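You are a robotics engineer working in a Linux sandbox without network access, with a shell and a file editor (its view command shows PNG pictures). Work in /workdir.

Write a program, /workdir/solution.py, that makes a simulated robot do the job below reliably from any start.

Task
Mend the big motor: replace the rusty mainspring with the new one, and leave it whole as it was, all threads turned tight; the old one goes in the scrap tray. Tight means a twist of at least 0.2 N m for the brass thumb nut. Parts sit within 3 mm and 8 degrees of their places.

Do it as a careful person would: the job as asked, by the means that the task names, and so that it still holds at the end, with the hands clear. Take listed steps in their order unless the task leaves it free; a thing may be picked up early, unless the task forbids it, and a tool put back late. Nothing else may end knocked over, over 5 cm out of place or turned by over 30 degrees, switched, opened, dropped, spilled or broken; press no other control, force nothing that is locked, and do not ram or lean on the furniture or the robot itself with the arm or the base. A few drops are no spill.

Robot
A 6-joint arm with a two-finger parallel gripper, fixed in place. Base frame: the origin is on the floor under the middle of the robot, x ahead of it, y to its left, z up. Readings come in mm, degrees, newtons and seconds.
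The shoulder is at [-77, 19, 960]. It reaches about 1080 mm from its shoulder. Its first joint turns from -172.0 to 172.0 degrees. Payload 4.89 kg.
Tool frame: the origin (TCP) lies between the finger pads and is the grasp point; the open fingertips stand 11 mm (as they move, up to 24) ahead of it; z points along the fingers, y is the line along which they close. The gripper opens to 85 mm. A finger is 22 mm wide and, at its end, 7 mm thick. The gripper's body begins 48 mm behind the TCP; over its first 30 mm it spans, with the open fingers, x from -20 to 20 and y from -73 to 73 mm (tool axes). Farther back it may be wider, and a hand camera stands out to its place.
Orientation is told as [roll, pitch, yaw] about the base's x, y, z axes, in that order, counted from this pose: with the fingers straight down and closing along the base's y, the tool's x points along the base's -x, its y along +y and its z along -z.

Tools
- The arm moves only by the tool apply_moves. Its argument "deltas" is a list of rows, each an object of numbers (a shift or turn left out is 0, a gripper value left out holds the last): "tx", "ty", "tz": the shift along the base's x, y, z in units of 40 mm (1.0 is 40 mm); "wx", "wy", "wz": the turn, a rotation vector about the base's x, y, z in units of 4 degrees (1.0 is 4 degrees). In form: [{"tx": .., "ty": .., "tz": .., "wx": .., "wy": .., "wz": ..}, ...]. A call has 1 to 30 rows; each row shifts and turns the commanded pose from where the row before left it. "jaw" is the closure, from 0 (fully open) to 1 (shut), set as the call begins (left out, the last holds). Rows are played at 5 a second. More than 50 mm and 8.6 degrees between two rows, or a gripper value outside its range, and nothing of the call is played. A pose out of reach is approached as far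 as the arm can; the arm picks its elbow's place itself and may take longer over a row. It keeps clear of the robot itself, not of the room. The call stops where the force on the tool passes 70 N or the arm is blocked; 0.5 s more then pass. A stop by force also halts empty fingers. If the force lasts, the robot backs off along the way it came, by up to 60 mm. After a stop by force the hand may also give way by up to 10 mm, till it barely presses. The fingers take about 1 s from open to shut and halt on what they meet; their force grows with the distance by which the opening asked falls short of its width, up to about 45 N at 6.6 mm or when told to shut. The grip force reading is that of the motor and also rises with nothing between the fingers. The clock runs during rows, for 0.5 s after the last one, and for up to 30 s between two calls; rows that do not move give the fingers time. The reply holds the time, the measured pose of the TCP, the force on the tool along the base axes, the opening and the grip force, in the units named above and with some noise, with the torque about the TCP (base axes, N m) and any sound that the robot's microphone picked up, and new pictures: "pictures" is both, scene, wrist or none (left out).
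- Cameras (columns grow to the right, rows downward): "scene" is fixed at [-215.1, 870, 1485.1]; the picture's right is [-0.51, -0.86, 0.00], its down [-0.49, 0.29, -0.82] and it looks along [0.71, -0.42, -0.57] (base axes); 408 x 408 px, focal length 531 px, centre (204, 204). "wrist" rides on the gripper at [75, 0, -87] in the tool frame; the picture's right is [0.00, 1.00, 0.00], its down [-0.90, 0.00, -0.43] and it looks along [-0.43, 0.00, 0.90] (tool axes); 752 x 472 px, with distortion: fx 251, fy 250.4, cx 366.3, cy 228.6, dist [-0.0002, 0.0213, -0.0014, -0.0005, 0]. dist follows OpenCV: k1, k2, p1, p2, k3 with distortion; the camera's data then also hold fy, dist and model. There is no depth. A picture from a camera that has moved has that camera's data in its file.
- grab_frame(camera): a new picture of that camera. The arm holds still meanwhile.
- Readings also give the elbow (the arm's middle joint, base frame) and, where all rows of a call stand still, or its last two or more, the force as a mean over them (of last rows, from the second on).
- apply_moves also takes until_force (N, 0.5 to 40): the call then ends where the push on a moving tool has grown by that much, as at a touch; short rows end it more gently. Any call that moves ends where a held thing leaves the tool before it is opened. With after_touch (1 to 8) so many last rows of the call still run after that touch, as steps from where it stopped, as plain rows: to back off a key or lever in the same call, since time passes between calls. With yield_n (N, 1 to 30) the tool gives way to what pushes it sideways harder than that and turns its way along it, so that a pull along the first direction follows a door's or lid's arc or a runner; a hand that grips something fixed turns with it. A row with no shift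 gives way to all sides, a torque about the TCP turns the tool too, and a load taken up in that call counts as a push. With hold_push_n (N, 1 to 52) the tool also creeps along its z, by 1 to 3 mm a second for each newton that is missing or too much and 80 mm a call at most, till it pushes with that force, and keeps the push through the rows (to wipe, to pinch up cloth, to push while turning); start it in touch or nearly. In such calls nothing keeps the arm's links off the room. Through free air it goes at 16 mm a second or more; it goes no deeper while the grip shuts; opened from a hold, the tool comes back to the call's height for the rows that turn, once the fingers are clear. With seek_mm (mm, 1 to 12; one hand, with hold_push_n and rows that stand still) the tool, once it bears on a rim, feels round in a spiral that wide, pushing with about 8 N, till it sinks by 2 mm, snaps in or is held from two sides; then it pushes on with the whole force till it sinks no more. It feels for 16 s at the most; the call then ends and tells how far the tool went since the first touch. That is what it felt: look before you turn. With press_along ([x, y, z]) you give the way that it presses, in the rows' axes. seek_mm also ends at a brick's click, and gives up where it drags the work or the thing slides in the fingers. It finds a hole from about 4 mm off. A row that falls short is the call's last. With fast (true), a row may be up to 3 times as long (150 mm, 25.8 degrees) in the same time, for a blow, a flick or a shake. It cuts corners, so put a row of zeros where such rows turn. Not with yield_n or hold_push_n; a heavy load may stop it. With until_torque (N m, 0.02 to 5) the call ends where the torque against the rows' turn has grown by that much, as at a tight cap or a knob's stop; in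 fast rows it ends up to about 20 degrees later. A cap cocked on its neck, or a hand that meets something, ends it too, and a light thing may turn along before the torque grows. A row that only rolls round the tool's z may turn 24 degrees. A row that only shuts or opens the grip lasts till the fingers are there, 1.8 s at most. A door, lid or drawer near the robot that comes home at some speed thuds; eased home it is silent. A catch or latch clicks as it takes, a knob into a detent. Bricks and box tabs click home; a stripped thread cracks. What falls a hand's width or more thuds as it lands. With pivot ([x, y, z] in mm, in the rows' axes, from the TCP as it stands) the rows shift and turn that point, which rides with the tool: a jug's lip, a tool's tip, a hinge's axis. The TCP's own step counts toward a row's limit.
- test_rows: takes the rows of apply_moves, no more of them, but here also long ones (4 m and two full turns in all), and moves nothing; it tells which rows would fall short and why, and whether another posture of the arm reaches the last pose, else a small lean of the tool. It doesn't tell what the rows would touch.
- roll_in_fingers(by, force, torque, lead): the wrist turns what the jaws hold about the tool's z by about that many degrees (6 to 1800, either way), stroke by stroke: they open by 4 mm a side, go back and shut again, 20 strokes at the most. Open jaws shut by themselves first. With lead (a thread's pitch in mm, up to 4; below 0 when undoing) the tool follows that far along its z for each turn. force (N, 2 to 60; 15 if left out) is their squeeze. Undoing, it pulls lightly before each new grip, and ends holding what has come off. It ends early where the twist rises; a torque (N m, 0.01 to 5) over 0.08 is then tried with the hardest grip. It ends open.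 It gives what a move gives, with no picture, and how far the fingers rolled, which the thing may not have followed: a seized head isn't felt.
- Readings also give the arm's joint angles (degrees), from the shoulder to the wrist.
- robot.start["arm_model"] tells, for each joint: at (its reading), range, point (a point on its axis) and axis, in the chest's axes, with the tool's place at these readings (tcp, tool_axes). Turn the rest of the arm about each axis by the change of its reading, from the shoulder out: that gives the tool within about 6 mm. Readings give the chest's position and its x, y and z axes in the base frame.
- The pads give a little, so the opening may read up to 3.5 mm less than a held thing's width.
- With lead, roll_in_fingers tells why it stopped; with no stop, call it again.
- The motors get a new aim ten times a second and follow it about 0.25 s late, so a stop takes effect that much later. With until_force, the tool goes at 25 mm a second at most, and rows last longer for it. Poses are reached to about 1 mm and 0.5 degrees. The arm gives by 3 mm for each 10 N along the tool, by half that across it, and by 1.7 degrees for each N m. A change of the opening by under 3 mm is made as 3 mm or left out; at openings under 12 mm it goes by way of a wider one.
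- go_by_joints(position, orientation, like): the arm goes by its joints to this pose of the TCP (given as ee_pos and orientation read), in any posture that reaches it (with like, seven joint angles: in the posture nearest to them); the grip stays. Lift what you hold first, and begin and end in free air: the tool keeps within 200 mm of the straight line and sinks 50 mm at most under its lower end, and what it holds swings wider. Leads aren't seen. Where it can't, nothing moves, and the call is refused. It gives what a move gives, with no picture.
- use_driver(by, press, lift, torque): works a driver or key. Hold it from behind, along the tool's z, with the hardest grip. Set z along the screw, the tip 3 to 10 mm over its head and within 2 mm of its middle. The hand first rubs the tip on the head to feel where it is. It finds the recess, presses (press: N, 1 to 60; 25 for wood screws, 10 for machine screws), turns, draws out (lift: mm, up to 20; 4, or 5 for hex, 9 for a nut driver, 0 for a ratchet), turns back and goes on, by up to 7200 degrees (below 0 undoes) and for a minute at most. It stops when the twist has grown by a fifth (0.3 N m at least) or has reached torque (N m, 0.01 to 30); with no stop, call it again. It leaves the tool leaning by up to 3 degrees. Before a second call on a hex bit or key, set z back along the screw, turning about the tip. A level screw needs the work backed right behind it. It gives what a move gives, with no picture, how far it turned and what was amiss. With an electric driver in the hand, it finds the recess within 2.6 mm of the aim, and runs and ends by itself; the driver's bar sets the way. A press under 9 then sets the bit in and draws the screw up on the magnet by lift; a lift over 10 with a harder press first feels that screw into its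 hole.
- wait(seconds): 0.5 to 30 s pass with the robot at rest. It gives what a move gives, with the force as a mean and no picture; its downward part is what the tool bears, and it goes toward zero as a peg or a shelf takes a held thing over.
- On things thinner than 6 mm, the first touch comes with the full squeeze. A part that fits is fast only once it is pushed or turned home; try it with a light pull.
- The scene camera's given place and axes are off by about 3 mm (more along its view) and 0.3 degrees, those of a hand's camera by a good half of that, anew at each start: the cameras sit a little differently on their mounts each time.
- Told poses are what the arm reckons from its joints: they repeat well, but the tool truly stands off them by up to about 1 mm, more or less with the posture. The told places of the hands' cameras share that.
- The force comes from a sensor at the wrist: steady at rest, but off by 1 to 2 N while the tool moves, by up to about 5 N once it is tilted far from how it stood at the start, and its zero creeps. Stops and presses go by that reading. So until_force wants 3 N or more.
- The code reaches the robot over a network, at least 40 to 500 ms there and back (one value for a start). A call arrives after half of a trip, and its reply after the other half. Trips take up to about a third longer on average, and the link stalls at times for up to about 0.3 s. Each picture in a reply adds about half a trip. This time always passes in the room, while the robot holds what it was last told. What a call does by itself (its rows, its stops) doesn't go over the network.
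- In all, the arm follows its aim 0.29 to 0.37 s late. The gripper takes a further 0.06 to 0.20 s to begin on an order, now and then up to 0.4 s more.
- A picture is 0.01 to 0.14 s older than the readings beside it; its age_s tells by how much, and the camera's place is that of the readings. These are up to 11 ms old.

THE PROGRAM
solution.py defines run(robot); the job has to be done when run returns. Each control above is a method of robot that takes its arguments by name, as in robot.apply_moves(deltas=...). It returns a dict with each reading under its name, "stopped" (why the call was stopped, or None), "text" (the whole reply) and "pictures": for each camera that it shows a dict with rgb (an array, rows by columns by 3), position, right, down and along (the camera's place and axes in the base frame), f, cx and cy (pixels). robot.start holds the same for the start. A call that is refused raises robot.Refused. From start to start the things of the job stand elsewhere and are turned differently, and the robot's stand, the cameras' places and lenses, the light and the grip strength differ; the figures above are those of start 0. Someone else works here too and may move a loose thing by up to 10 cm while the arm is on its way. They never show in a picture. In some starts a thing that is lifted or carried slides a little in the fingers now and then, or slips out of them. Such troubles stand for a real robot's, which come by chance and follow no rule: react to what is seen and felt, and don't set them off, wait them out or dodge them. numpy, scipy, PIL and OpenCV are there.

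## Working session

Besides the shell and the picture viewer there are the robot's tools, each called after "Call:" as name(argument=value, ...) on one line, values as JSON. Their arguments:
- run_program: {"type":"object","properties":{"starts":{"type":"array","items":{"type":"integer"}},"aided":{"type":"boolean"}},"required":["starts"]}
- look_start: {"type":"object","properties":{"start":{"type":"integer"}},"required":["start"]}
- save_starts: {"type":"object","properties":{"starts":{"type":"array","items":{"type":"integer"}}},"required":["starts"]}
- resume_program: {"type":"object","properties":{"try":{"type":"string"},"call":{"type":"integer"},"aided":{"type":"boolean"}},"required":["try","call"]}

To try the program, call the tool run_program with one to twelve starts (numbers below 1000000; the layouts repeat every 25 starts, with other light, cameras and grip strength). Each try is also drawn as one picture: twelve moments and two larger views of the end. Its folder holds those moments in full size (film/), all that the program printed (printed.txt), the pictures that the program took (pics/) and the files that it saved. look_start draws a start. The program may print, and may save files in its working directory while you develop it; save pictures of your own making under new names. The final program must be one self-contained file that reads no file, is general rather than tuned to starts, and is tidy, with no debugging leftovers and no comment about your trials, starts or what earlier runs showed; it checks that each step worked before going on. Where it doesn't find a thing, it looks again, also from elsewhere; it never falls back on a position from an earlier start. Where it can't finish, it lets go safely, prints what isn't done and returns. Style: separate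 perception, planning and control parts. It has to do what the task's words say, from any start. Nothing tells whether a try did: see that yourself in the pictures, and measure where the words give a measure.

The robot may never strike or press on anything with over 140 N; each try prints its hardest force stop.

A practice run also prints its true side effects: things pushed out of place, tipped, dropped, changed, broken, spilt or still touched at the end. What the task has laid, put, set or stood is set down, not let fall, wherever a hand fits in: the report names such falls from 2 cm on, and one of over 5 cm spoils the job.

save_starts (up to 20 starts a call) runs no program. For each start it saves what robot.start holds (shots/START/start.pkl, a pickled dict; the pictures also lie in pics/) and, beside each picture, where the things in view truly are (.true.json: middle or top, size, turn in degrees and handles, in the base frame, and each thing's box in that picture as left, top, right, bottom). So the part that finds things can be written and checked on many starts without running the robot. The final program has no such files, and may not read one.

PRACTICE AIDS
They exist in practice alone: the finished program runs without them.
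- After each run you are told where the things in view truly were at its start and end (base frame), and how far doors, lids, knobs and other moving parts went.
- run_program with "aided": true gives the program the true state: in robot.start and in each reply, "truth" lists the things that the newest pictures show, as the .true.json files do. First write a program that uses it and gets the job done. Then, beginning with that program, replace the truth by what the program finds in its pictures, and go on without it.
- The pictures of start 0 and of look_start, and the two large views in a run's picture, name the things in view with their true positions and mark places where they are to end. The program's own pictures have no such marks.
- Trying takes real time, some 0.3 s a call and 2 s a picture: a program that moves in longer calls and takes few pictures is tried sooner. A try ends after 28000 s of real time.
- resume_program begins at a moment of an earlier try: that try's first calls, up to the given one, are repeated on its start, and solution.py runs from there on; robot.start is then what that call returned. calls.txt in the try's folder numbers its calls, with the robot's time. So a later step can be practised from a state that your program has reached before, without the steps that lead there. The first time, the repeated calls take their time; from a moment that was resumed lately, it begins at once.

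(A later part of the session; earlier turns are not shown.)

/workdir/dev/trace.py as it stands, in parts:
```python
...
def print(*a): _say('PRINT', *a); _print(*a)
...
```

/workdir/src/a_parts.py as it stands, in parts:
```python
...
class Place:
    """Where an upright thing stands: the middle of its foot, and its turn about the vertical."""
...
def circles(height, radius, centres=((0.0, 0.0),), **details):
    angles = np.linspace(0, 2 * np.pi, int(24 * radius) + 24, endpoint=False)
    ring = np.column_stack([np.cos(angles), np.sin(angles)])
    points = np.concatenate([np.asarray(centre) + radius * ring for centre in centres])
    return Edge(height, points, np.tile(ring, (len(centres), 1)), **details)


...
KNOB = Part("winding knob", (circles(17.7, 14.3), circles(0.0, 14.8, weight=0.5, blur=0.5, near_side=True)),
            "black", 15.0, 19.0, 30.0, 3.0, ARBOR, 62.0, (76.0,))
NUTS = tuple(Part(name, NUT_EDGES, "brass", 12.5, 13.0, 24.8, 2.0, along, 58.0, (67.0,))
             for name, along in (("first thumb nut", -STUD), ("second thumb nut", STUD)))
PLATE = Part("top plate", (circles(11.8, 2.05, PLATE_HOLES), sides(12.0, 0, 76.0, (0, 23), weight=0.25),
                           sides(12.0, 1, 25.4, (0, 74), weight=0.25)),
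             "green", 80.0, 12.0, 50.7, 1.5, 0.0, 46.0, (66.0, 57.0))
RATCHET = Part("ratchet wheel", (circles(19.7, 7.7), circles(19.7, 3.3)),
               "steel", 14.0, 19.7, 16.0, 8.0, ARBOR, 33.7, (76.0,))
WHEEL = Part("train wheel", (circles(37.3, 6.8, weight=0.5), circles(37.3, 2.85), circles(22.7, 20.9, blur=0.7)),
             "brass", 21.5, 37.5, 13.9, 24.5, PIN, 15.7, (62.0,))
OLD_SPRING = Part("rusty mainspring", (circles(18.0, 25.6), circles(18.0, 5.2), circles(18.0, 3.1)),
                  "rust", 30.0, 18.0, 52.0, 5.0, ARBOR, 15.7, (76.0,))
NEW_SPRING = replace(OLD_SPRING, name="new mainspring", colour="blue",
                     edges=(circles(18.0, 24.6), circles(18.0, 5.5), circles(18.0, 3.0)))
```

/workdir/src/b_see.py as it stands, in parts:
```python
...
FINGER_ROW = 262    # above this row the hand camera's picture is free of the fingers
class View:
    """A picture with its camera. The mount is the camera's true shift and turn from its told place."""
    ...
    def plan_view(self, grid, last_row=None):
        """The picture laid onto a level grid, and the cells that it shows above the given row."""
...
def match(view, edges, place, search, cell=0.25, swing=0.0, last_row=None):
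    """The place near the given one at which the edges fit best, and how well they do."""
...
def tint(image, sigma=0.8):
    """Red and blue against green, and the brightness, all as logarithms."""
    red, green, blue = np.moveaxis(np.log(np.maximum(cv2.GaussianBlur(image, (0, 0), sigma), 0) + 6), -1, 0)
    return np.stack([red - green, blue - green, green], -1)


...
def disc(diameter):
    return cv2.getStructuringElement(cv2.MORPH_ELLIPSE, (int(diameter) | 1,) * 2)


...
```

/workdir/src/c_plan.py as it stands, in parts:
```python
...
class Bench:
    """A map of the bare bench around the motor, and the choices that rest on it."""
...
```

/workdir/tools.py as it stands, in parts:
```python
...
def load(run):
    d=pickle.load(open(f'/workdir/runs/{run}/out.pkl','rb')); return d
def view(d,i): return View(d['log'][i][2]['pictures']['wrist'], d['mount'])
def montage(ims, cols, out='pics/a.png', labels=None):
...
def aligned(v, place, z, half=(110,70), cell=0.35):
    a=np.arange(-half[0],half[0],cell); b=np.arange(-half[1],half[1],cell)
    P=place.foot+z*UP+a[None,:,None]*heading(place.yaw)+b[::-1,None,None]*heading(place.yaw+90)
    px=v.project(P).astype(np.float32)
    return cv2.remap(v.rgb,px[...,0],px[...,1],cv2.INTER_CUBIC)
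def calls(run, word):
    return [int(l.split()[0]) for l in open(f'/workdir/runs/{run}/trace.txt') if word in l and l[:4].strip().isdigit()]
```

View /workdir/pics/a.png

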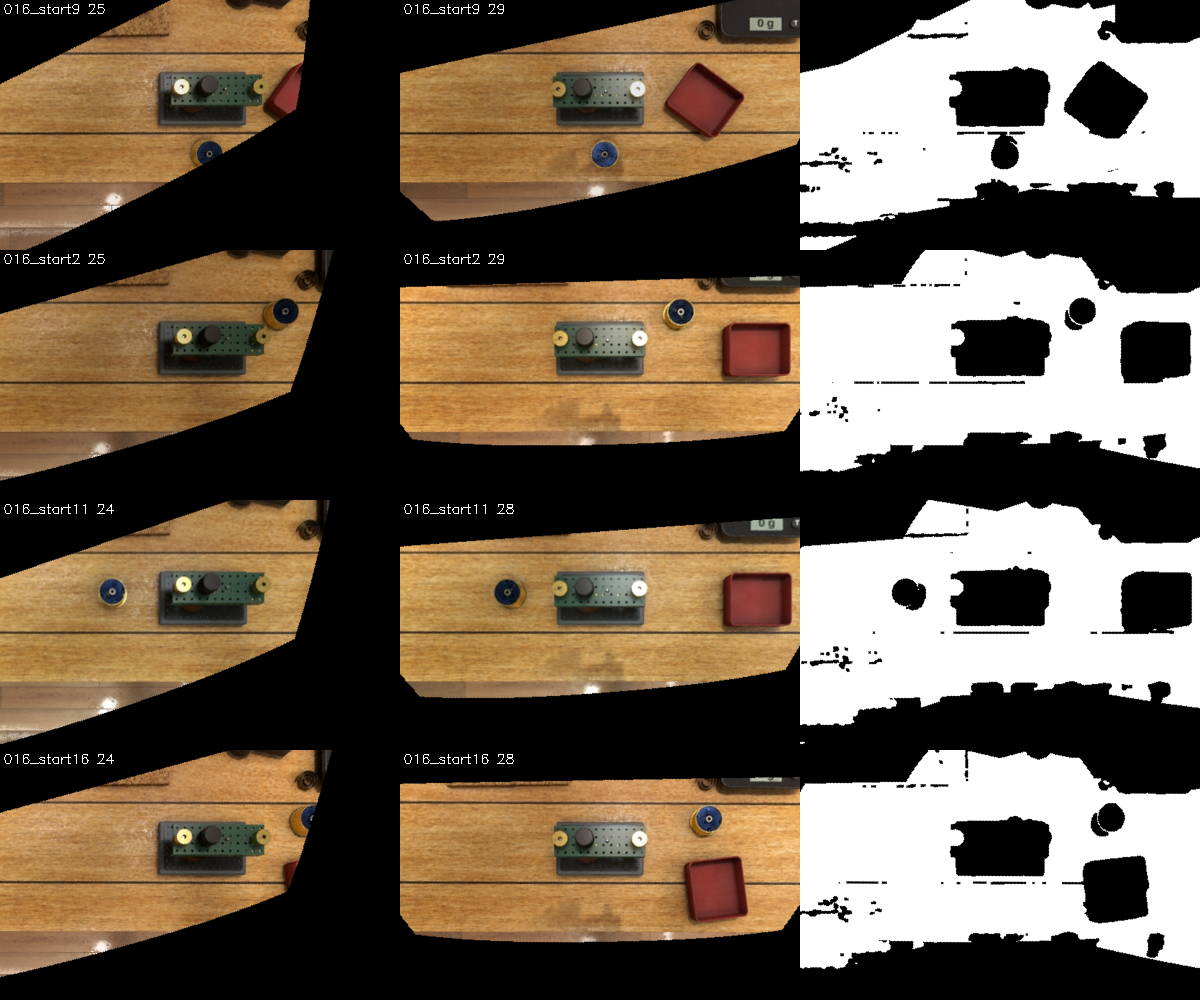

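```bash
cd /workdir && cat > t2.py <<'EOF'
from tools import *
ims=[];L=[]
for run in ('016_start9','016_start2','016_start11','016_start4'):
    d=load(run); m=Place(d['foot'],d['yaw']); S=calls(run,'sight_tray')[:4]
    B=Bench(m.foot); R=cv2.getRotationMatrix2D((300,300),m.yaw,1)
    def rot(i): return cv2.warpAffine(i,R,(601,601))[170:400,100:500][::-1]
    v=View(d['log'][S[0]][2]['pictures']['wrist'],d['mount'])
    im,sh=v.plan_view(B.grid,FINGER_ROW)
    cl=cv2.morphologyEx(im, cv2.MORPH_CLOSE, disc(5))
    t=tint(cl,1.5)
    sat=t[...,0]-t[...,1]
    ims.append(rot(((sat-0.4)*250*sh).astype(np.float32)))
    g=np.hypot(*np.gradient(sat)); ims.append(rot((g*4000*sh).astype(np.float32)))
    g=np.hypot(*np.gradient(t[...,2])); ims.append(rot((g*4000*sh).astype(np.float32)))
    r=rot(t.astype(np.float32))
    print(run,'bench',r[165:178,20:150].mean((0,1)).round(2),r[165:178,20:150].std((0,1)).round(2),'floor',r[188:200,20:150].mean((0,1)).round(2),r[188:200,20:150].std((0,1)).round(2))
montage(ims,3)
EOF
rm pics/a.png; python3 t2.py
```

```text
016_start9 bench [ 0.31 -0.55  4.9 ] [0.02 0.05 0.06] floor [ 0.28 -0.28  4.74] [0.06 0.06 0.19]
016_start2 bench [ 0.3  -0.56  4.82] [0.02 0.05 0.05] floor [ 0.27 -0.29  4.63] [0.05 0.06 0.19]
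016_start11 bench [ 0.24 -0.54  5.03] [0.02 0.05 0.05] floor [ 0.22 -0.26  4.81] [0.03 0.04 0.13]
016_start4 bench [ 0.26 -0.47  4.79] [0.02 0.04 0.1 ] floor [ 0.19 -0.2   4.79] [0.06 0.09 0.25]
```

View /workdir/pics/a.png

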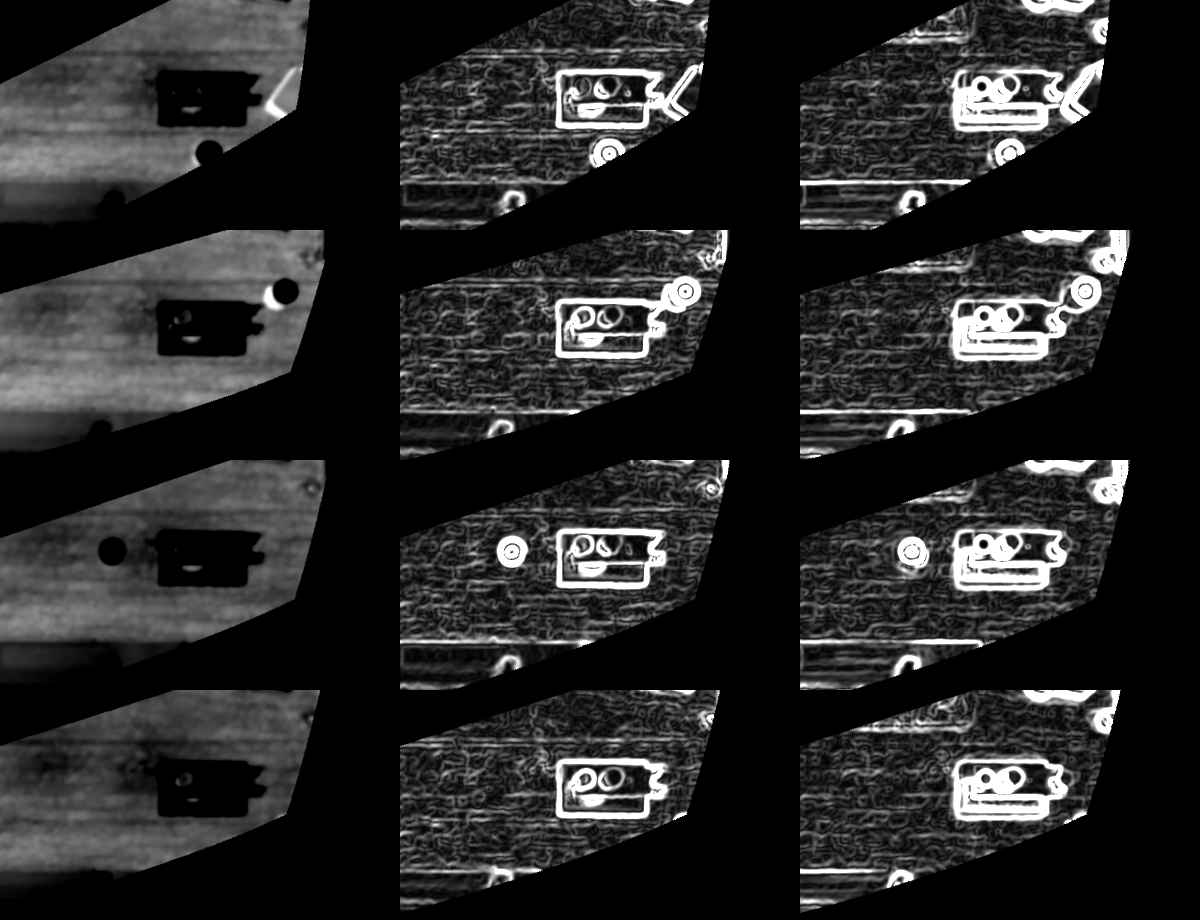

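```bash
cd /workdir && for s in 2 3 4 9 11 16; do echo "== $s"; grep -h "fit_mount" runs/016_start$s/trace.txt | cut -d'>' -f2; awk '/> take_off|> scrap/{on=1;n=0} /> park|> find|> put_on/{on=0} on&&/ sight /' runs/016_start$s/trace.txt | cut -c1-5,16-140 | sed 's/yaw 0.00 //; s/ tilt 0.*//'; done | head -90
```

```text
== 2
 ([1.0, -0.4, -0.2, -0.1, 0.1, 0.1] (646.1 619.2 757.9 y-44.95))
  39 sight winding knob score 0.48 NONE TRUE d=[0.8, -0.5, -0.9]
  41 sight winding knob score 0.45 moved [-0.1, -0.5, 0.0] TRUE d=[0.9, -0.0, -0.9]
  56 sight first thumb nut score 0.72 moved [-0.1, -0.3, 0.0] TRUE d=[0.9, -0.1, -1.9]
  76 sight second thumb nut score 0.68 moved [0.0, -0.2, 0.0] TRUE d=[1.3, -0.5, -1.9]
  96 sight top plate score 0.65 moved [-0.1, -0.2, 0.0] yaw 0.08 TRUE d=[1.1, 0.0, -1.4]
  98 sight top plate score 0.66 moved [-0.2, -0.3, 0.0] yaw -0.17 TRUE d=[0.2, -0.9, -1.4]
 113 sight ratchet wheel score 0.31 moved [-0.0, -1.0, 0.0] TRUE d=[1.2, 1.0, -0.9]
 115 sight ratchet wheel score 0.26 NONE TRUE d=[1.2, -1.1, -0.9]
 133 sight train wheel score 0.39 moved [0.1, 1.0, 0.0] TRUE d=[1.1, -1.2, -0.8]
 135 sight train wheel score 0.24 NONE TRUE d=[0.2, -0.2, -0.8]
 150 sight rusty mainspring score 0.32 moved [0.7, -0.3, 0.0] TRUE d=[0.3, 0.1, -1.1]
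 152 sight rusty mainspring score 0.30 NONE TRUE d=[1.0, -1.1, -1.1]
 165 sight rusty mainspring score 0.89 moved [-2.1, -0.8, 0.0] TRUE d=[1.2, -0.4, -1.4]
== 3
 ([0.8, 1.2, 0.6, 0.0, 0.0, 0.0] (612.1 654.6 757.6 y-44.97))
  40 sight winding knob score 0.46 moved [-0.7, 0.1, 0.0] TRUE d=[0.4, -0.5, 0.4]
  42 sight winding knob score 0.46 moved [-0.8, 0.5, 0.0] TRUE d=[0.5, -0.8, 0.4]
  57 sight first thumb nut score 0.74 moved [-0.1, 0.2, 0.0] TRUE d=[-0.1, -0.5, -0.6]
  78 sight second thumb nut score 0.71 moved [-0.4, 0.4, 0.0] TRUE d=[0.4, -0.9, -0.6]
 103 sight top plate score 0.63 moved [0.0, -0.1, 0.0] yaw 0.02 TRUE d=[-0.1, -0.5, -0.1]
 105 sight top plate score 0.62 moved [0.3, 0.6, 0.0] yaw 0.11 TRUE d=[-0.3, -0.1, -0.1] tilt 1 yaw -45.0
 122 sight ratchet wheel score 0.36 moved [-0.2, -0.7, 0.0] TRUE d=[-0.1, 0.2, 0.4]
 124 sight ratchet wheel score 0.22 NONE TRUE d=[-0.3, -0.5, 0.4]
 144 sight train wheel score 0.40 moved [-0.1, 0.9, 0.0] TRUE d=[0.1, -1.5, 0.5]
 146 sight train wheel score 0.30 moved [0.2, 1.4, 0.0] TRUE d=[-0.2, -1.0, 0.5]
 161 sight rusty mainspring score 0.30 moved [0.2, 0.7, 0.0] TRUE d=[-0.6, -1.2, 0.2]
 163 sight rusty mainspring score 0.27 NONE TRUE d=[-0.4, 0.5, 0.2]
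 176 sight rusty mainspring score 0.87 moved [0.1, 1.1, 0.0] TRUE d=[0.1, -0.8, -0.1]
== 4
 ([1.7, 2.0, 1.0, 0.0, -0.0, 0.1] (575.6 547.6 759.9 y-45.08))
  37 sight winding knob score 0.46 moved [-0.2, -0.2, 0.0] TRUE d=[0.4, 0.6, -0.1]
  39 sight winding knob score 0.42 moved [-0.3, -0.1, 0.0] TRUE d=[0.6, 0.5, -0.1]
  54 sight first thumb nut score 0.68 moved [0.2, -0.2, 0.0] TRUE d=[0.1, 0.6, -1.1]
  82 sight second thumb nut score 0.66 moved [0.4, -0.1, 0.0] TRUE d=[0.7, 0.2, -1.1]
 105 sight top plate score 0.67 moved [0.3, -0.2, 0.0] yaw 0.15 TRUE d=[0.7, 0.6, -0.6]
 107 sight top plate score 0.64 moved [-0.3, -0.2, 0.0] yaw 0.08 TRUE d=[0.2, 0.6, -0.6] tilt 1 yaw -45.0
 127 sight ratchet wheel score 0.32 moved [-0.2, -1.0, 0.0] TRUE d=[0.9, 1.7, -0.1]
 129 sight ratchet wheel score 0.25 NONE TRUE d=[0.7, -0.3, -0.1]
 153 sight train wheel score 0.41 moved [-0.6, -0.3, 0.0] TRUE d=[1.4, 1.1, -0.0]
 155 sight train wheel score 0.24 NONE TRUE d=[0.8, 0.7, -0.0]
 176 sight rusty mainspring score 0.35 moved [0.8, -0.6, 0.0] TRUE d=[-0.1, 1.0, -0.3]
 178 sight rusty mainspring score 0.31 moved [-0.4, -1.0, 0.0] TRUE d=[1.1, 1.4, -0.3]
 191 sight rusty mainspring score 0.87 moved [-1.2, -1.5, 0.0] TRUE d=[0.9, 1.3, -0.6]
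== 9
 ([-0.8, -0.2, -0.1, 0.0, -0.0, 0.1] (506.4 690.0 757.4 y-45.08))
  38 sight winding knob score 0.47 moved [-0.6, 0.2, 0.0] TRUE d=[0.1, -1.2, 0.0]
  40 sight winding knob score 0.44 moved [-0.6, -0.1, 0.0] TRUE d=[0.1, -0.9, 0.0]
  55 sight first thumb nut score 0.74 moved [-0.4, -0.2, 0.0] TRUE d=[-0.3, -1.1, -1.0]
  78 sight second thumb nut score 0.73 moved [-0.7, 0.2, 0.0] TRUE d=[-0.8, -0.5, -1.0]
 104 sight top plate score 0.69 moved [-0.1, -0.2, 0.0] yaw -0.00 TRUE d=[-0.5, -1.1, -0.5]
 106 sight top plate score 0.66 moved [0.2, 0.3, 0.0] yaw 0.11 TRUE d=[-0.8, -0.6, -0.5] tilt 1 yaw -45.0
 121 sight ratchet wheel score 0.31 moved [-0.3, -1.0, 0.0] TRUE d=[-0.2, -0.2, -0.0]
 123 sight ratchet wheel score 0.24 NONE TRUE d=[-0.6, -0.2, -0.0]
 142 sight train wheel score 0.43 moved [-0.5, -0.3, 0.0] TRUE d=[-0.7, 0.1, 0.1]
 144 sight train wheel score 0.32 moved [0.6, 1.2, 0.0] TRUE d=[-0.7, -1.5, 0.1]
 159 sight rusty mainspring score 0.34 moved [0.0, -0.2, 0.0] TRUE d=[-0.8, -1.0, -0.2]
 161 sight rusty mainspring score 0.29 NONE TRUE d=[-0.8, -0.2, -0.2]
 174 sight rusty mainspring score 0.86 moved [0.5, 1.6, 0.0] TRUE d=[-0.8, 0.1, -0.5]
== 11
 ([-0.4, 1.7, 0.8, 0.1, -0.0, 0.1] (611.8 653.8 760.1 y-44.99))
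  42 sight winding knob score 0.48 NONE TRUE d=[0.2, 0.4, 0.7]
  44 sight winding knob score 0.44 NONE TRUE d=[0.2, 0.4, 0.7]
  64 sight first thumb nut score 0.75 moved [-0.1, -0.5, 0.0] TRUE d=[0.3, 0.7, -0.3]
  91 sight second thumb nut score 0.68 moved [-0.2, 0.1, 0.0] TRUE d=[0.6, -0.1, -0.3]
 112 sight top plate score 0.60 moved [-0.2, -0.4, 0.0] yaw -0.05 TRUE d=[0.4, 0.5, 0.2]
 114 sight top plate score 0.60 moved [-0.0, -0.3, 0.0] yaw 0.01 TRUE d=[0.2, 0.5, 0.2]
 137 sight ratchet wheel score 0.31 moved [0.0, -0.9, 0.0] TRUE d=[0.2, 1.2, 0.7]
 139 sight ratchet wheel score 0.22 NONE TRUE d=[0.3, 0.3, 0.7]
 155 sight train wheel score 0.40 moved [-0.8, -0.5, 0.0] TRUE d=[0.4, 0.6, 0.8]
 157 sight train wheel score 0.28 NONE TRUE d=[0.6, 0.1, 0.8]
 172 sight rusty mainspring score 0.30 NONE TRUE d=[0.3, 0.2, 0.5]
 174 sight rusty mainspring score 0.29 NONE TRUE d=[0.3, 0.2, 0.5]
 187 sight rusty mainspring score 0.85 moved [1.3, -0.4, 0.0] TRUE d=[0.3, 0.3, 0.2]
== 16
 ([-1.7, 1.4, 0.7, -0.1, -0.1, 0.1] (646.3 620.4 760.6 y-44.84))
  42 sight winding knob score 0.48 NONE TRUE d=[0.6, -1.2, 0.2]
  44 sight winding knob score 0.45 NONE TRUE d=[0.6, -1.2, 0.2]
  60 sight first thumb nut score 0.72 moved [-0.2, 0.0, 0.0] TRUE d=[0.6, -1.0, -0.8]
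  86 sight second thumb nut score 0.69 moved [-0.5, 0.1, 0.0] TRUE d=[1.0, -1.5, -0.8]
 106 sight top plate score 0.66 moved [-0.5, 0.2, 0.0] yaw 0.03 TRUE d=[0.9, -1.3, -0.3]
 108 sight top plate score 0.64 moved [-0.2, 0.6, 0.0] yaw -0.01 TRUE d=[0.6, -1.7, -0.3] tilt 1 yaw -45.0
 123 sight ratchet wheel score 0.33 moved [-0.5, -0.7, 0.0] TRUE d=[0.9, -0.3, 0.2]
 125 sight ratchet wheel score 0.21 NONE TRUE d=[0.4, -1.0, 0.2]
 145 sight train wheel score 0.40 moved [-1.1, 0.1, 0.0] TRUE d=[1.9, -1.3, 0.3]
 147 sight train wheel score 0.34 moved [0.2, 1.5, 0.0] TRUE d=[0.7, -2.7, 0.3]
 169 sight rusty mainspring score 0.36 moved [0.1, -0.0, 0.0] TRUE d=[0.4, -1.1, 0.0]
 171 sight rusty mainspring score 0.34 moved [-0.5, -0.3, 0.0] TRUE d=[1.1, -0.9, 0.0]
 184 sight rusty mainspring score 0.89 moved [-1.7, 1.4, 0.0] TRUE d=[1.2, -2.0, -0.3]
```

```bash
cd /workdir && for s in 2 4 11 16; do echo "== $s"; grep -B4 "PRINT the" runs/016_start$s/trace.txt | grep -v "choose_grasp\|^--\|> find\|measure_hold" | cut -c1-5,16-150 | head -22; done
```

```text
== 2
 421 sight winding knob score 0.74 moved [0.2, -0.1, 0.0] yaw 0.00 TRUE d=[0.7, -0.3, -1.9] tilt 0 yaw -45.0
 429 sight winding knob score 0.74 NONE TRUE d=[0.7, -0.3, -1.9] tilt 0 yaw -45.0
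 429 NT the winding knob is no longer between the fingers; trying again
 434 sight winding knob score 0.73 moved [-0.2, 0.1, 0.0] yaw 0.00 TRUE d=[0.9, -0.4, -1.9] tilt 0 yaw -45.0
 443 sight winding knob score 0.73 NONE TRUE d=[0.9, -0.4, -1.9] tilt 0 yaw -45.0
 443 NT the winding knob is no longer between the fingers; trying again
 448 sight winding knob score 0.72 moved [0.2, 0.2, 0.0] yaw 0.00 TRUE d=[0.7, -0.6, -1.9] tilt 0 yaw -45.0
 456 sight winding knob score 0.70 NONE TRUE d=[0.7, -0.6, -1.9] tilt 0 yaw -45.0
 456 NT the winding knob is no longer between the fingers; trying again
 461 sight winding knob score 0.73 moved [-0.3, -0.4, 0.0] yaw 0.00 TRUE d=[1.0, -0.2, -1.9] tilt 0 yaw -45.0
 469 sight winding knob score 0.71 NONE TRUE d=[1.0, -0.2, -1.9] tilt 0 yaw -45.0
 469 NT the winding knob is no longer between the fingers; trying again
 474 sight winding knob score 0.74 moved [0.1, 0.3, 0.0] yaw 0.00 TRUE d=[0.9, -0.5, -1.9] tilt 0 yaw -45.0
 483 sight winding knob score 0.72 NONE TRUE d=[0.9, -0.5, -1.9] tilt 0 yaw -45.0
 483 NT the winding knob is no longer between the fingers; trying again
 488 sight winding knob score 0.75 moved [-0.0, -0.2, 0.0] yaw 0.00 TRUE d=[0.9, -0.3, -1.9] tilt 0 yaw -45.0
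 491 sight winding knob score 0.73 NONE TRUE d=[0.9, -0.3, -1.9] tilt 0 yaw -45.0
 491 NT the winding knob is no longer between the fingers; trying again
== 4
 227 sight train wheel score 0.72 moved [0.1, 0.2, 0.0] yaw 0.00 TRUE d=[0.2, 0.2, -0.3] tilt 0 yaw -45.0
 231 sight train wheel score 0.18 NONE TRUE d=[-14.8, -49.8, -0.3] tilt 0 yaw -44.0
 231 NT the train wheel is no longer between the fingers; trying again
== 11
 257 sight ratchet wheel score 0.53 moved [0.1, 0.2, 0.0] yaw 0.00 TRUE d=[-0.7, 0.8, 0.4] tilt 0 yaw -45.0
 261 sight ratchet wheel score 0.50 moved [-0.9, 1.0, 0.0] yaw 0.00 TRUE d=[0.1, 0.5, 0.2] tilt 1 yaw -45.0
 261 NT the ratchet wheel has slid in the fingers; trying again
 281 sight ratchet wheel score 0.50 moved [-0.3, 0.4, 0.0] yaw 0.00 TRUE d=[-0.2, 0.0, 0.5] tilt 1 yaw -45.0
 287  feel ([-0.0, -0.0, -48.5] 5.00 2.00) False [595.2, 670.2, 826.5] foot (595.0 670.4 793.8 y-45.04) w 15.8
 287 NT the ratchet wheel does not go onto its post; trying again
 464 sight winding knob score 0.81 moved [-0.1, -0.0, 0.0] yaw 0.00 TRUE d=[0.2, 0.8, -0.3] tilt 0 yaw -45.0
 467 sight winding knob score 0.70 NONE TRUE d=[0.2, 0.8, -0.3] tilt 0 yaw -45.0
 467 NT the winding knob is no longer between the fingers; trying again
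 472 sight winding knob score 0.80 moved [0.3, 0.2, 0.0] yaw 0.00 TRUE d=[-0.1, 0.7, -0.3] tilt 0 yaw -45.0
 480 sight winding knob score 0.72 NONE TRUE d=[-0.1, 0.7, -0.3] tilt 0 yaw -45.0
 480 NT the winding knob is no longer between the fingers; trying again
 485 sight winding knob score 0.80 moved [-0.3, -0.3, 0.0] yaw 0.00 TRUE d=[0.3, 0.9, -0.3] tilt 0 yaw -45.0
 490 sight winding knob score 0.70 NONE TRUE d=[0.3, 0.9, -0.3] tilt 0 yaw -45.0
 490 NT the winding knob is no longer between the fingers; trying again
 495 sight winding knob score 0.79 moved [0.1, -0.1, 0.0] yaw 0.00 TRUE d=[0.2, 1.0, -0.3] tilt 0 yaw -45.0
 500 sight winding knob score 0.70 NONE TRUE d=[0.2, 1.0, -0.3] tilt 0 yaw -45.0
 500 NT the winding knob is no longer between the fingers; trying again
 505 sight winding knob score 0.78 moved [0.0, 0.1, 0.0] yaw 0.00 TRUE d=[0.2, 0.9, -0.3] tilt 0 yaw -45.0
 512 sight winding knob score 0.71 NONE TRUE d=[0.2, 0.9, -0.3] tilt 0 yaw -45.0
 512 NT the winding knob is no longer between the fingers; trying again
 517 sight winding knob score 0.79 moved [0.3, 0.2, 0.0] yaw 0.00 TRUE d=[-0.1, 0.7, -0.3] tilt 0 yaw -45.0
== 16
 214 sight new mainspring score 0.67 moved [0.4, -0.6, 0.0] yaw 0.00 TRUE d=[0.5, -1.3, -0.3] tilt 0 yaw 71.0
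 218 sight new mainspring score 0.64 moved [-0.7, 0.4, 0.0] yaw 0.00 TRUE d=[1.8, -1.3, 0.0] tilt 1 yaw 72.0
 218 NT the new mainspring has slid in the fingers; trying again
 261 sight train wheel score 0.63 moved [0.0, -0.2, 0.0] yaw 0.00 TRUE d=[0.6, -1.3, -0.0] tilt 0 yaw -38.0
 264 sight train wheel score 0.10 NONE TRUE d=[30.6, 2.7, -0.0] tilt 0 yaw -38.0
 264 NT the train wheel is no longer between the fingers; trying again
 325 sight ratchet wheel score 0.53 moved [0.3, 0.4, 0.0] yaw 0.00 TRUE d=[1.5, -1.4, -0.1] tilt 0 yaw -45.0
 329 sight ratchet wheel score 0.44 moved [1.0, -0.5, 0.0] yaw 0.00 TRUE d=[-0.3, -1.9, -0.3] tilt 0 yaw -45.0
 329 NT the ratchet wheel has slid in the fingers; trying again
```

```bash
cd /workdir && cat > t2.py <<'EOF'
from tools import *
d=load('016_start11')
for i in (286,287,288):
    n,kw,r=d['log'][i]; print(i,n,len(kw['deltas']),{k:v for k,v in kw.items() if k!='deltas'},r['t'],r['ee_pos'],r['force'],r['moment'],r['stopped'])
EOF
python3 t2.py; for s in 2 3 4 11 16; do echo "== $s"; awk '/> put_on/{on=1} on&&/put_on|twists|feel_top|roll|PRINT|!/' runs/016_start$s/trace.txt | grep -v "put_on\|PRINT the winding" | cut -c1-5,14-170 | sed 's/feel_top ( //; s/(.*)) ->//; s/the twist at the wrist rose to the torque asked for/TW/' | grep -v "roll 1080" | tr '\n' ';' | tr -s ' '; echo; grep -c "feel .*5.00 2.00) True" runs/016_start$s/trace.txt; done
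```

```text
286 apply_moves 2 {} 965.3 [595.4, 670.1, 870.7] [-1.1, 1.1, -1.1] [-0.17, -0.12, 0.0] None
287 apply_moves 25 {'until_force': 5.0} 971.1 [595.2, 670.2, 826.5] [-1.2, 0.9, 2.4] [-0.2, -0.01, 0.0] None
288 apply_moves 6 {} 973.2 [595.1, 670.0, 877.6] [-1.2, 0.6, -2.0] [-0.09, -0.15, 0.0] None
== 2
 215 new mainspring 0.30; 241 train wheel 0.20; 268 ratchet wheel -0.10; 313 top plate -0.20; 340 roll 19.0 TW [692.1, 574.6, 846.0] [-0.2, 0.2, 104.4] 36.0; 357 twists [0.02, 0.02, 0.02, 0.31, 0.33, 0.34, 0.37, 0.38, 0.02]; 363 second thumb nut -0.10; 392 roll 15.0 TW [601.6, 664.4, 846.4] [-0.2, 0.0, 100.5] 37.2; 411 twists [0.02, 0.03, 0.02, 0.16, 0.23, 0.22, 0.34, 0.33, 0.37, 0.39, 0.05]; 417 first thumb nut -0.20; 492 RINT Stopped: the winding knob could not be dealt with. Not done: put on the winding knob.;
7
== 3
 204 new mainspring 0.20; 236 train wheel 0.20; 265 ratchet wheel 0.10; 303 top plate -0.20; 332 roll 18.0 TW [656.3, 609.0, 843.2] [0.1, 0.0, 104.1] 37.2; 349 twists [0.01, 0.01, 0.0, 0.22, 0.29, 0.32, 0.35, 0.39, 0.08]; 355 second thumb nut 0.00; 382 roll 36.0 TW [567.3, 699.1, 845.0] [0.0, -0.1, 156.0] 37.2; 404 twists [0.01, 0.01, 0.02, 0.18, 0.12, 0.12, 0.18, 0.26, 0.35, 0.35, 0.43, 0.24, 0.42, 0.01]; 410 first thumb nut -0.10; 439 ! heard: snap; 455 winding knob 0.30; 455 RINT The motor is mended.;
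8
== 4
 223 new mainspring 0.40; 231 RINT the train wheel is no longer between the fingers; trying again; 271 train wheel 0.50; 298 ratchet wheel 0.10; 331 top plate 0.30; 358 roll 19.0 TW [620.9, 502.4, 845.3] [0.1, -0.2, 105.1] 36.0; 374 twists [-0.02, -0.02, -0.02, 0.29, 0.28, 0.4, 0.38, 0.02]; 380 second thumb nut 0.00; 409 roll 26.0 TW [530.3, 592.5, 845.3] [0.1, -0.1, 157.1] 37.2; 424 twists [0.0, 0.0, 0.0, 0.16, 0.09, 0.14, 0.2, 0.28, 0.33, 0.37, 0.42, 0.04]; 430 first thumb nut 0.10; 461 ! heard: snap; 477 winding knob 0.40; 477 RINT The motor is mended.;
7
== 11
 215 new mainspring 0.20; 243 train wheel 0.20; 261 RINT the ratchet wheel has slid in the fingers; trying again; 287 RINT the ratchet wheel does not go onto its post; trying again; 322 ratchet wheel 0.00; 360 top plate 0.10; 387 roll 19.0 TW [656.1, 610.0, 842.2] [0.4, 0.2, 103.6] 36.0; 404 twists [0.0, 0.01, 0.01, 0.26, 0.25, 0.33, 0.36, 0.38, 0.01]; 410 second thumb nut -0.20; 434 roll 23.0 TW [566.1, 699.8, 845.1] [0.0, -0.1, 97.6] 37.3; 454 twists [0.01, 0.02, 0.01, 0.16, 0.1, 0.19, 0.26, 0.27, 0.32, 0.36, 0.44, 0.06]; 460 first thumb nut 0.00; 521 RINT Stopped: the winding knob could not be dealt with. Not done: put on the winding knob.;
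6
== 16
 218 RINT the new mainspring has slid in the fingers; trying again; 257 new mainspring 0.20; 264 RINT the train wheel is no longer between the fingers; trying again; 315 train wheel 0.40; 329 RINT the ratchet wheel has slid in the fingers; trying again; 365 ratchet wheel 0.20; 403 top plate 0.00; 429 roll 26.0 TW [692.4, 574.5, 845.1] [0.0, 0.3, 164.8] 37.2; 447 twists [0.03, 0.03, 0.03, 0.31, 0.37, 0.34, 0.37, 0.42, 0.47, 0.07]; 453 second thumb nut 0.10; 482 roll 23.0 TW [601.6, 664.1, 843.6] [0.0, 0.0, 98.6] 37.2; 498 twists [0.04, 0.03, 0.04, 0.12, 0.14, 0.22, 0.28, 0.4, 0.36, 0.39, 0.0]; 504 first thumb nut -0.10; 525 ! heard: snap; 541 winding knob 0.40; 541 RINT The motor is mended.;
9
```

```bash
cd /workdir && cat > t2.py <<'EOF'
from tools import *
d=load('016_start9')
for i in (246,247,248,249):
    n,kw,r=d['log'][i]; print(i,n,len(kw.get('deltas',[])),r['ee_pos'],r['orientation'],r['joint angles'],r['stopped'],[l for l in r['text'].split('\n') if 'reach' in l])
d=load('016_start4')
S=[s for s in d['sights'] if s[0]>195]
ims=[];L=[]
C=calls('016_start4','measure_hold')
for i in C[:10]+C[-2:]:
    ims.append(cv2.resize(view(d,i).rgb[170:370,266:466],None,fx=1.5,fy=1.5,interpolation=cv2.INTER_CUBIC)); L.append(i)
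montage(ims,4,labels=L)
EOF
rm pics/a.png; python3 t2.py
```

```text
246 apply_moves 1 [325.6, 843.2, 786.7] [0.1, 0.0, 104.9] [63.8, 67.7, 0.0, 35.9, 103.6, 89.9, -41.1] None []
247 apply_moves 10 [326.7, 843.1, 876.4] [-0.9, 0.4, 104.7] [64.0, 64.1, 0.0, 30.1, 94.5, 90.9, -40.8] None []
248 apply_moves 2 [326.8, 843.0, 882.2] [0.1, 0.3, 104.8] [63.8, 64.5, 0.0, 28.2, 92.4, 90.1, -41.0] None []
249 apply_moves 11 [500.4, 680.0, 1020.8] [0.1, -0.1, 57.0] [47.5, 46.2, 0.0, 42.5, 88.8, 89.9, -9.5] None []
```

View /workdir/pics/a.png

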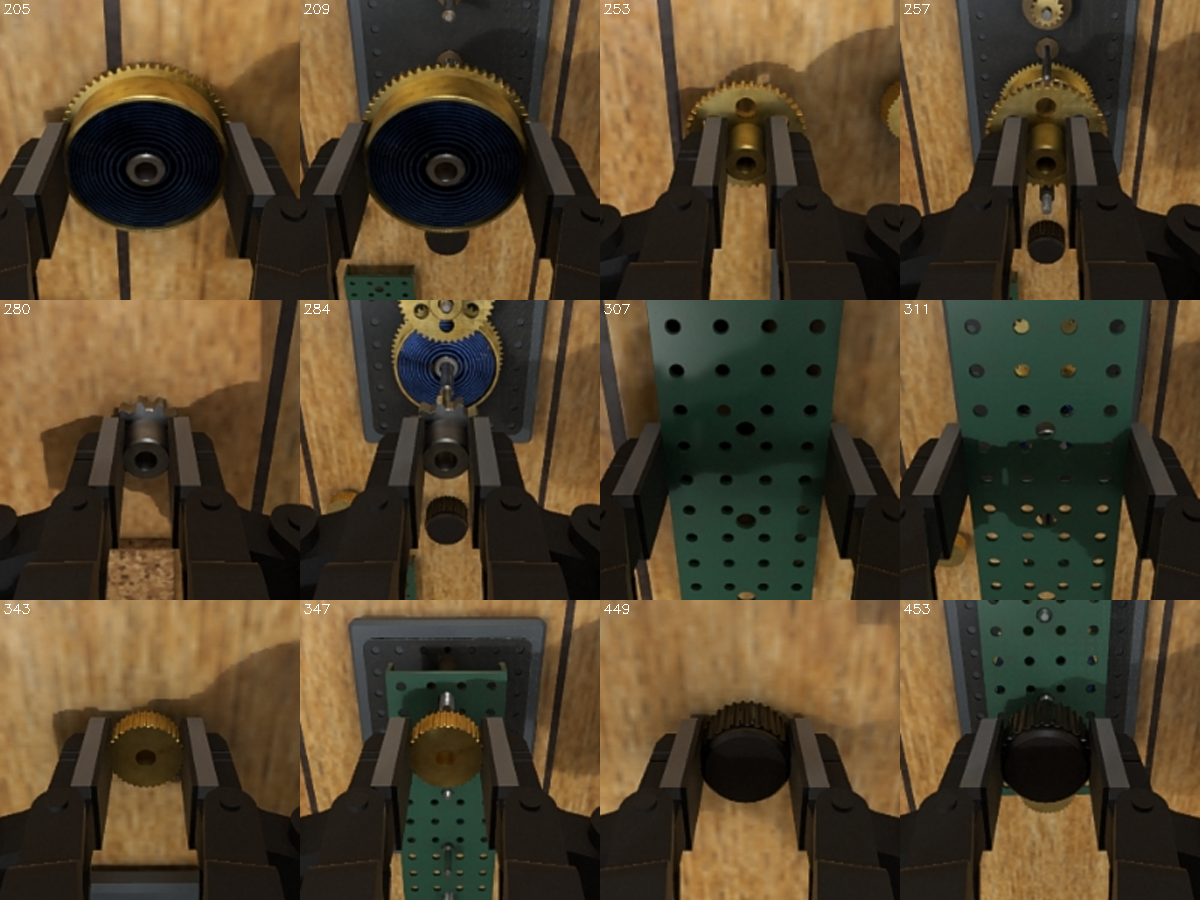

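```bash
cd /workdir && cat > t2.py <<'EOF'
from tools import *
ims=[];L=[]
for run,a,b in (('016_start9',199,203),('016_start16',214,218),('016_start11',257,261),('016_start16',325,329)):
    d=load(run); A,B=[cv2.resize(np.sqrt(view(d,i).rgb[205:335,301:431]/255.)*255,None,fx=2.3,fy=2.3,interpolation=cv2.INTER_CUBIC) for i in (a,b)]
    ims+=[A,B,np.dstack([A.mean(2),B.mean(2),B.mean(2)])]; L+=[f'{run} {a}',b,'']
    for i in (a,b): print(run,i,d['log'][i][2]['ee_pos'],d['log'][i][2]['orientation'],d['log'][i][2]['gripper_width'],d['log'][i][2]['pictures']['wrist'].get('age_s'))
ims=[ims[k] for k in (0,3,6,9,1,4,7,10,2,5,8,11)]
montage(ims,4)
EOF
rm pics/a.png; python3 t2.py
```

```text
016_start9 199 [415.1, 629.1, 785.2] [-0.3, -0.1, 89.9] 51.5 0.1
016_start9 203 [488.8, 706.6, 873.6] [0.2, -0.3, 134.6] 51.5 0.08
016_start16 214 [434.6, 674.9, 785.5] [-0.2, 0.3, 134.8] 52.0 0.019
016_start16 218 [629.3, 636.4, 873.2] [0.2, -0.3, 135.3] 52.0 0.044
016_start11 257 [534.8, 561.1, 791.3] [-0.4, -0.4, 135.3] 15.8 0.047
016_start11 261 [594.9, 670.8, 878.5] [0.0, 0.2, 135.3] 15.8 0.044
016_start16 325 [490.6, 775.6, 790.9] [0.1, -0.2, 135.3] 16.0 0.036
016_start16 329 [629.2, 635.7, 879.1] [-0.1, 0.2, 135.4] 16.0 0.017
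```

View /workdir/pics/a.png

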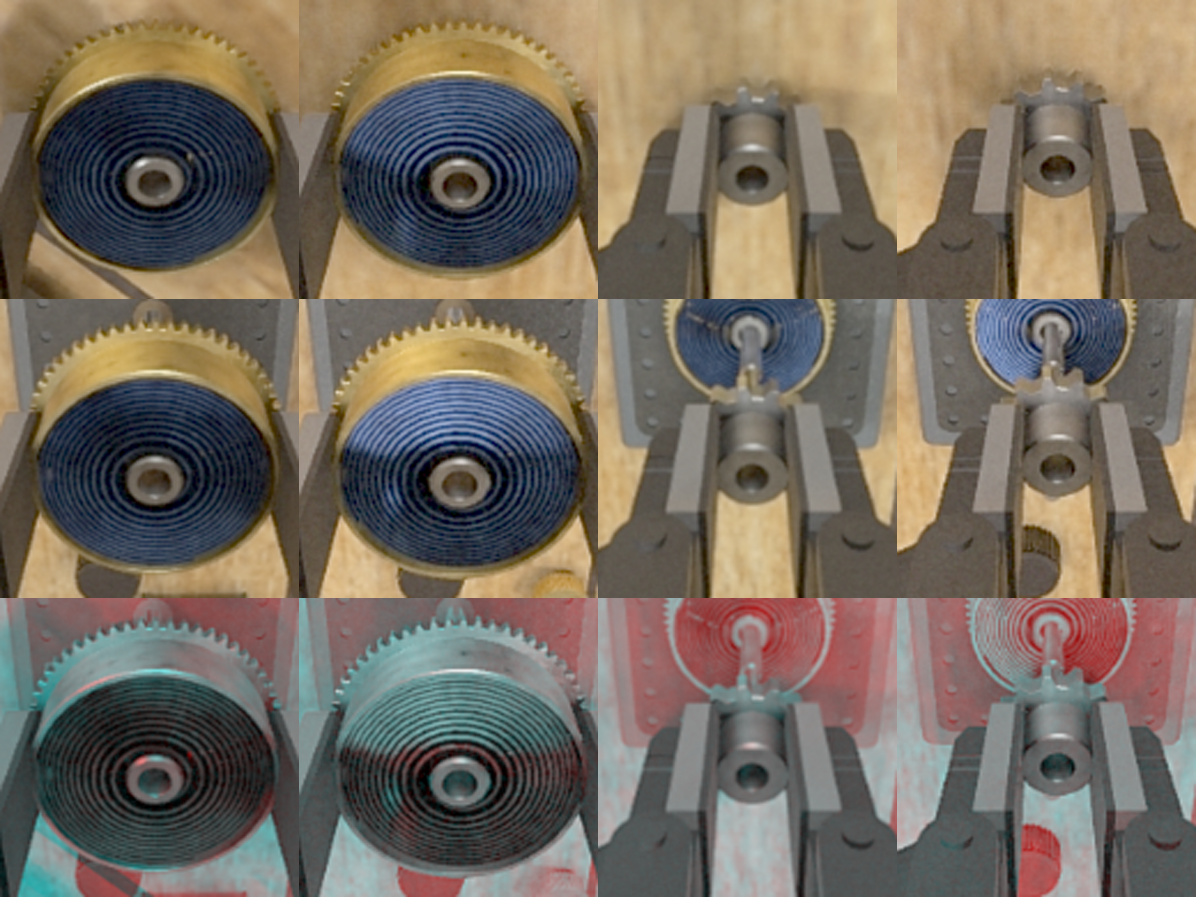

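```bash
cd /workdir && cat > mkset.py <<'EOF'
from tools import *
out=[]
for run in sys.argv[1:]:
    d=load(run); T={int(l.split()[0]):l for l in open(f'runs/{run}/trace.txt') if ' sight ' in l}
    for c,name,foot,yaw,search,res,s in d['sights']:
        r=d['log'][c][2]; 
        if res is None and s<0.2: continue
        if 'TRUE d=[-7' in T.get(c,''): continue
        foot=foot if res is None else res
        part=[p for p in (KNOB,*NUTS,PLATE,RATCHET,WHEEL,OLD_SPRING,NEW_SPRING) if p.name==name][0]
        near=r['ee_pos'][2]-foot[2]<60
        kind='far' if not near else 'held' if r['gripper_width']<part.width+4 else 'open'
        if search==4.0: kind='post_'+kind
        out.append(dict(run=run,call=c,name=name.replace('first ','').replace('second ',''),kind=kind,foot=foot,yaw=yaw,pic=r['pictures']['wrist'],mount=d['mount'],pos=np.array(r['ee_pos']),ori=r['orientation']))
pickle.dump(out,open('set.pkl','wb'))
import collections; print(collections.Counter((o['name'],o['kind']) for o in out))
EOF
python3 mkset.py 015_start0 016_start2 016_start3 016_start4 016_start9 016_start11 016_start16
cat > t2.py <<'EOF'
from tools import *
S=pickle.load(open('set.pkl','rb'))
ims=[]
P=dict((p.name.replace('first ',''),p) for p in (KNOB,NUTS[0],RATCHET,WHEEL,OLD_SPRING,NEW_SPRING))
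for kind in ('far','open','held'):
  for name,p in P.items():
    o=[o for o in S if o['name']==name and o['kind'] in (kind,'post_'+kind)]; o.sort(key=lambda o:o['kind']!=kind); o=o[2]
    R=34 if 'spring' in name else 24 if name=='train wheel' else 17
    im=aligned(View(o['pic'],o['mount']),Place(o['foot'],45),p.edges[0].height,(R,R),R/120)
    ims.append(np.sqrt(im/255.)*255)
montage(ims,6)
EOF
rm pics/a.png; python3 t2.py
```

```text
Counter({('thumb nut', 'far'): 26, ('thumb nut', 'held'): 24, ('winding knob', 'far'): 23, ('new mainspring', 'far'): 18, ('new mainspring', 'held'): 18, ('ratchet wheel', 'held'): 18, ('ratchet wheel', 'far'): 16, ('winding knob', 'open'): 16, ('train wheel', 'far'): 15, ('top plate', 'far'): 13, ('train wheel', 'held'): 12, ('top plate', 'held'): 12, ('thumb nut', 'open'): 12, ('thumb nut', 'post_open'): 12, ('new mainspring', 'open'): 10, ('ratchet wheel', 'open'): 9, ('winding knob', 'held'): 8, ('rusty mainspring', 'far'): 7, ('train wheel', 'open'): 6, ('top plate', 'open'): 6, ('winding knob', 'post_open'): 6, ('winding knob', 'post_held'): 6, ('top plate', 'post_open'): 6, ('top plate', 'post_held'): 6, ('ratchet wheel', 'post_open'): 6, ('ratchet wheel', 'post_held'): 6, ('train wheel', 'post_open'): 6, ('train wheel', 'post_held'): 6, ('rusty mainspring', 'post_open'): 6, ('rusty mainspring', 'post_held'): 6})
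```

View /workdir/pics/a.png

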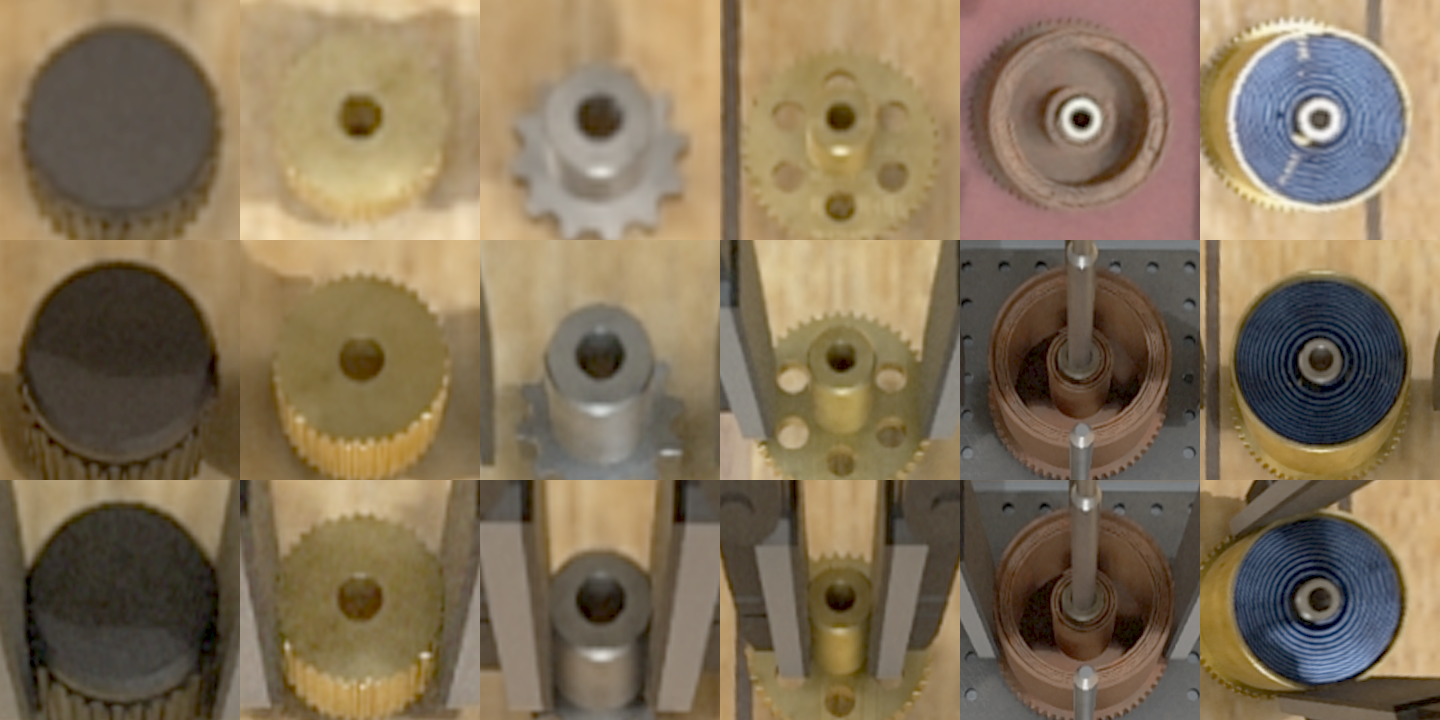

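```bash
cd /workdir && cat > t3.py <<'EOF'
from tools import *
import os
S=pickle.load(open('set.pkl','rb'))
for o in S: o['v']=View(o['pic'],o['mount'])
def build(P): return tuple(circles(h,r,weight=w,blur=b,near_side=n) for h,r,w,b,n in P)
INIT={'winding knob':[[17.7,14.3,1,0,0],[0,14.8,.5,.5,1]],
'thumb nut':[[12.9,12.2,1,.5,0],[12.9,3.1,1,0,0]],
'ratchet wheel':[[19.7,7.7,1,0,0],[19.7,3.3,1,0,0]],
'train wheel':[[37.7,6.8,.5,0,0],[37.7,2.85,1,0,0],[22.7,20.9,1,.7,0]],
'new mainspring':[[18,24.6,1,0,0],[18,5.5,1,0,0],[18,3,1,0,0]]}
FIX={'winding knob':[1],'thumb nut':[1],'ratchet wheel':[1],'train wheel':[1],'new mainspring':[1]}
name=sys.argv[1]; P=INIT[name]
O=[o for k in ('far','open','held') for o in [o for o in S if o['name']==name and o['kind']==k][:8]]
def ev(P): 
    E=build(P); return np.mean([match(o['v'],E,Place(o['foot']),1.8,cell=0.25)[1] for o in O])
best=ev(P); print(name,'start',round(best,3))
for step in (0.4,0.2,0.1):
    for k in range(len(P)):
        for j in (1,0):
            if j==0 and k in FIX[name]: continue
            for sg in (1,-1):
                while True:
                    Q=[list(p) for p in P]; Q[k][j]=round(Q[k][j]+sg*step*(2 if j==0 else 1),2); s=ev(Q)
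                    if s>best: best,P=s,Q
                    else: break
print(name,round(best,3),P)
EOF
export OMP_NUM_THREADS=1; (python3 t3.py 'winding knob'; python3 t3.py 'thumb nut'; python3 t3.py 'ratchet wheel') & (python3 t3.py 'train wheel'; python3 t3.py 'new mainspring'); wait
```

```text
winding knob start 0.687
winding knob 0.725 [[17.3, 14.0, 1, 0, 0], [0, 14.4, 0.5, 0.5, 1]]
thumb nut start 0.641
thumb nut 0.649 [[12.9, 11.8, 1, 0.5, 0], [12.9, 3.2, 1, 0, 0]]
train wheel start 0.503
train wheel 0.538 [[36.9, 7.0, 0.5, 0, 0], [37.7, 2.95, 1, 0, 0], [23.5, 20.4, 1, 0.7, 0]]
ratchet wheel start 0.599
ratchet wheel 0.65 [[18.9, 8.0, 1, 0, 0], [19.7, 3.5, 1, 0, 0]]
new mainspring start 0.789
new mainspring 0.884 [[18.6, 24.4, 1, 0, 0], [18, 6.1, 1, 0, 0], [18.6, 3.5, 1, 0, 0]]
```

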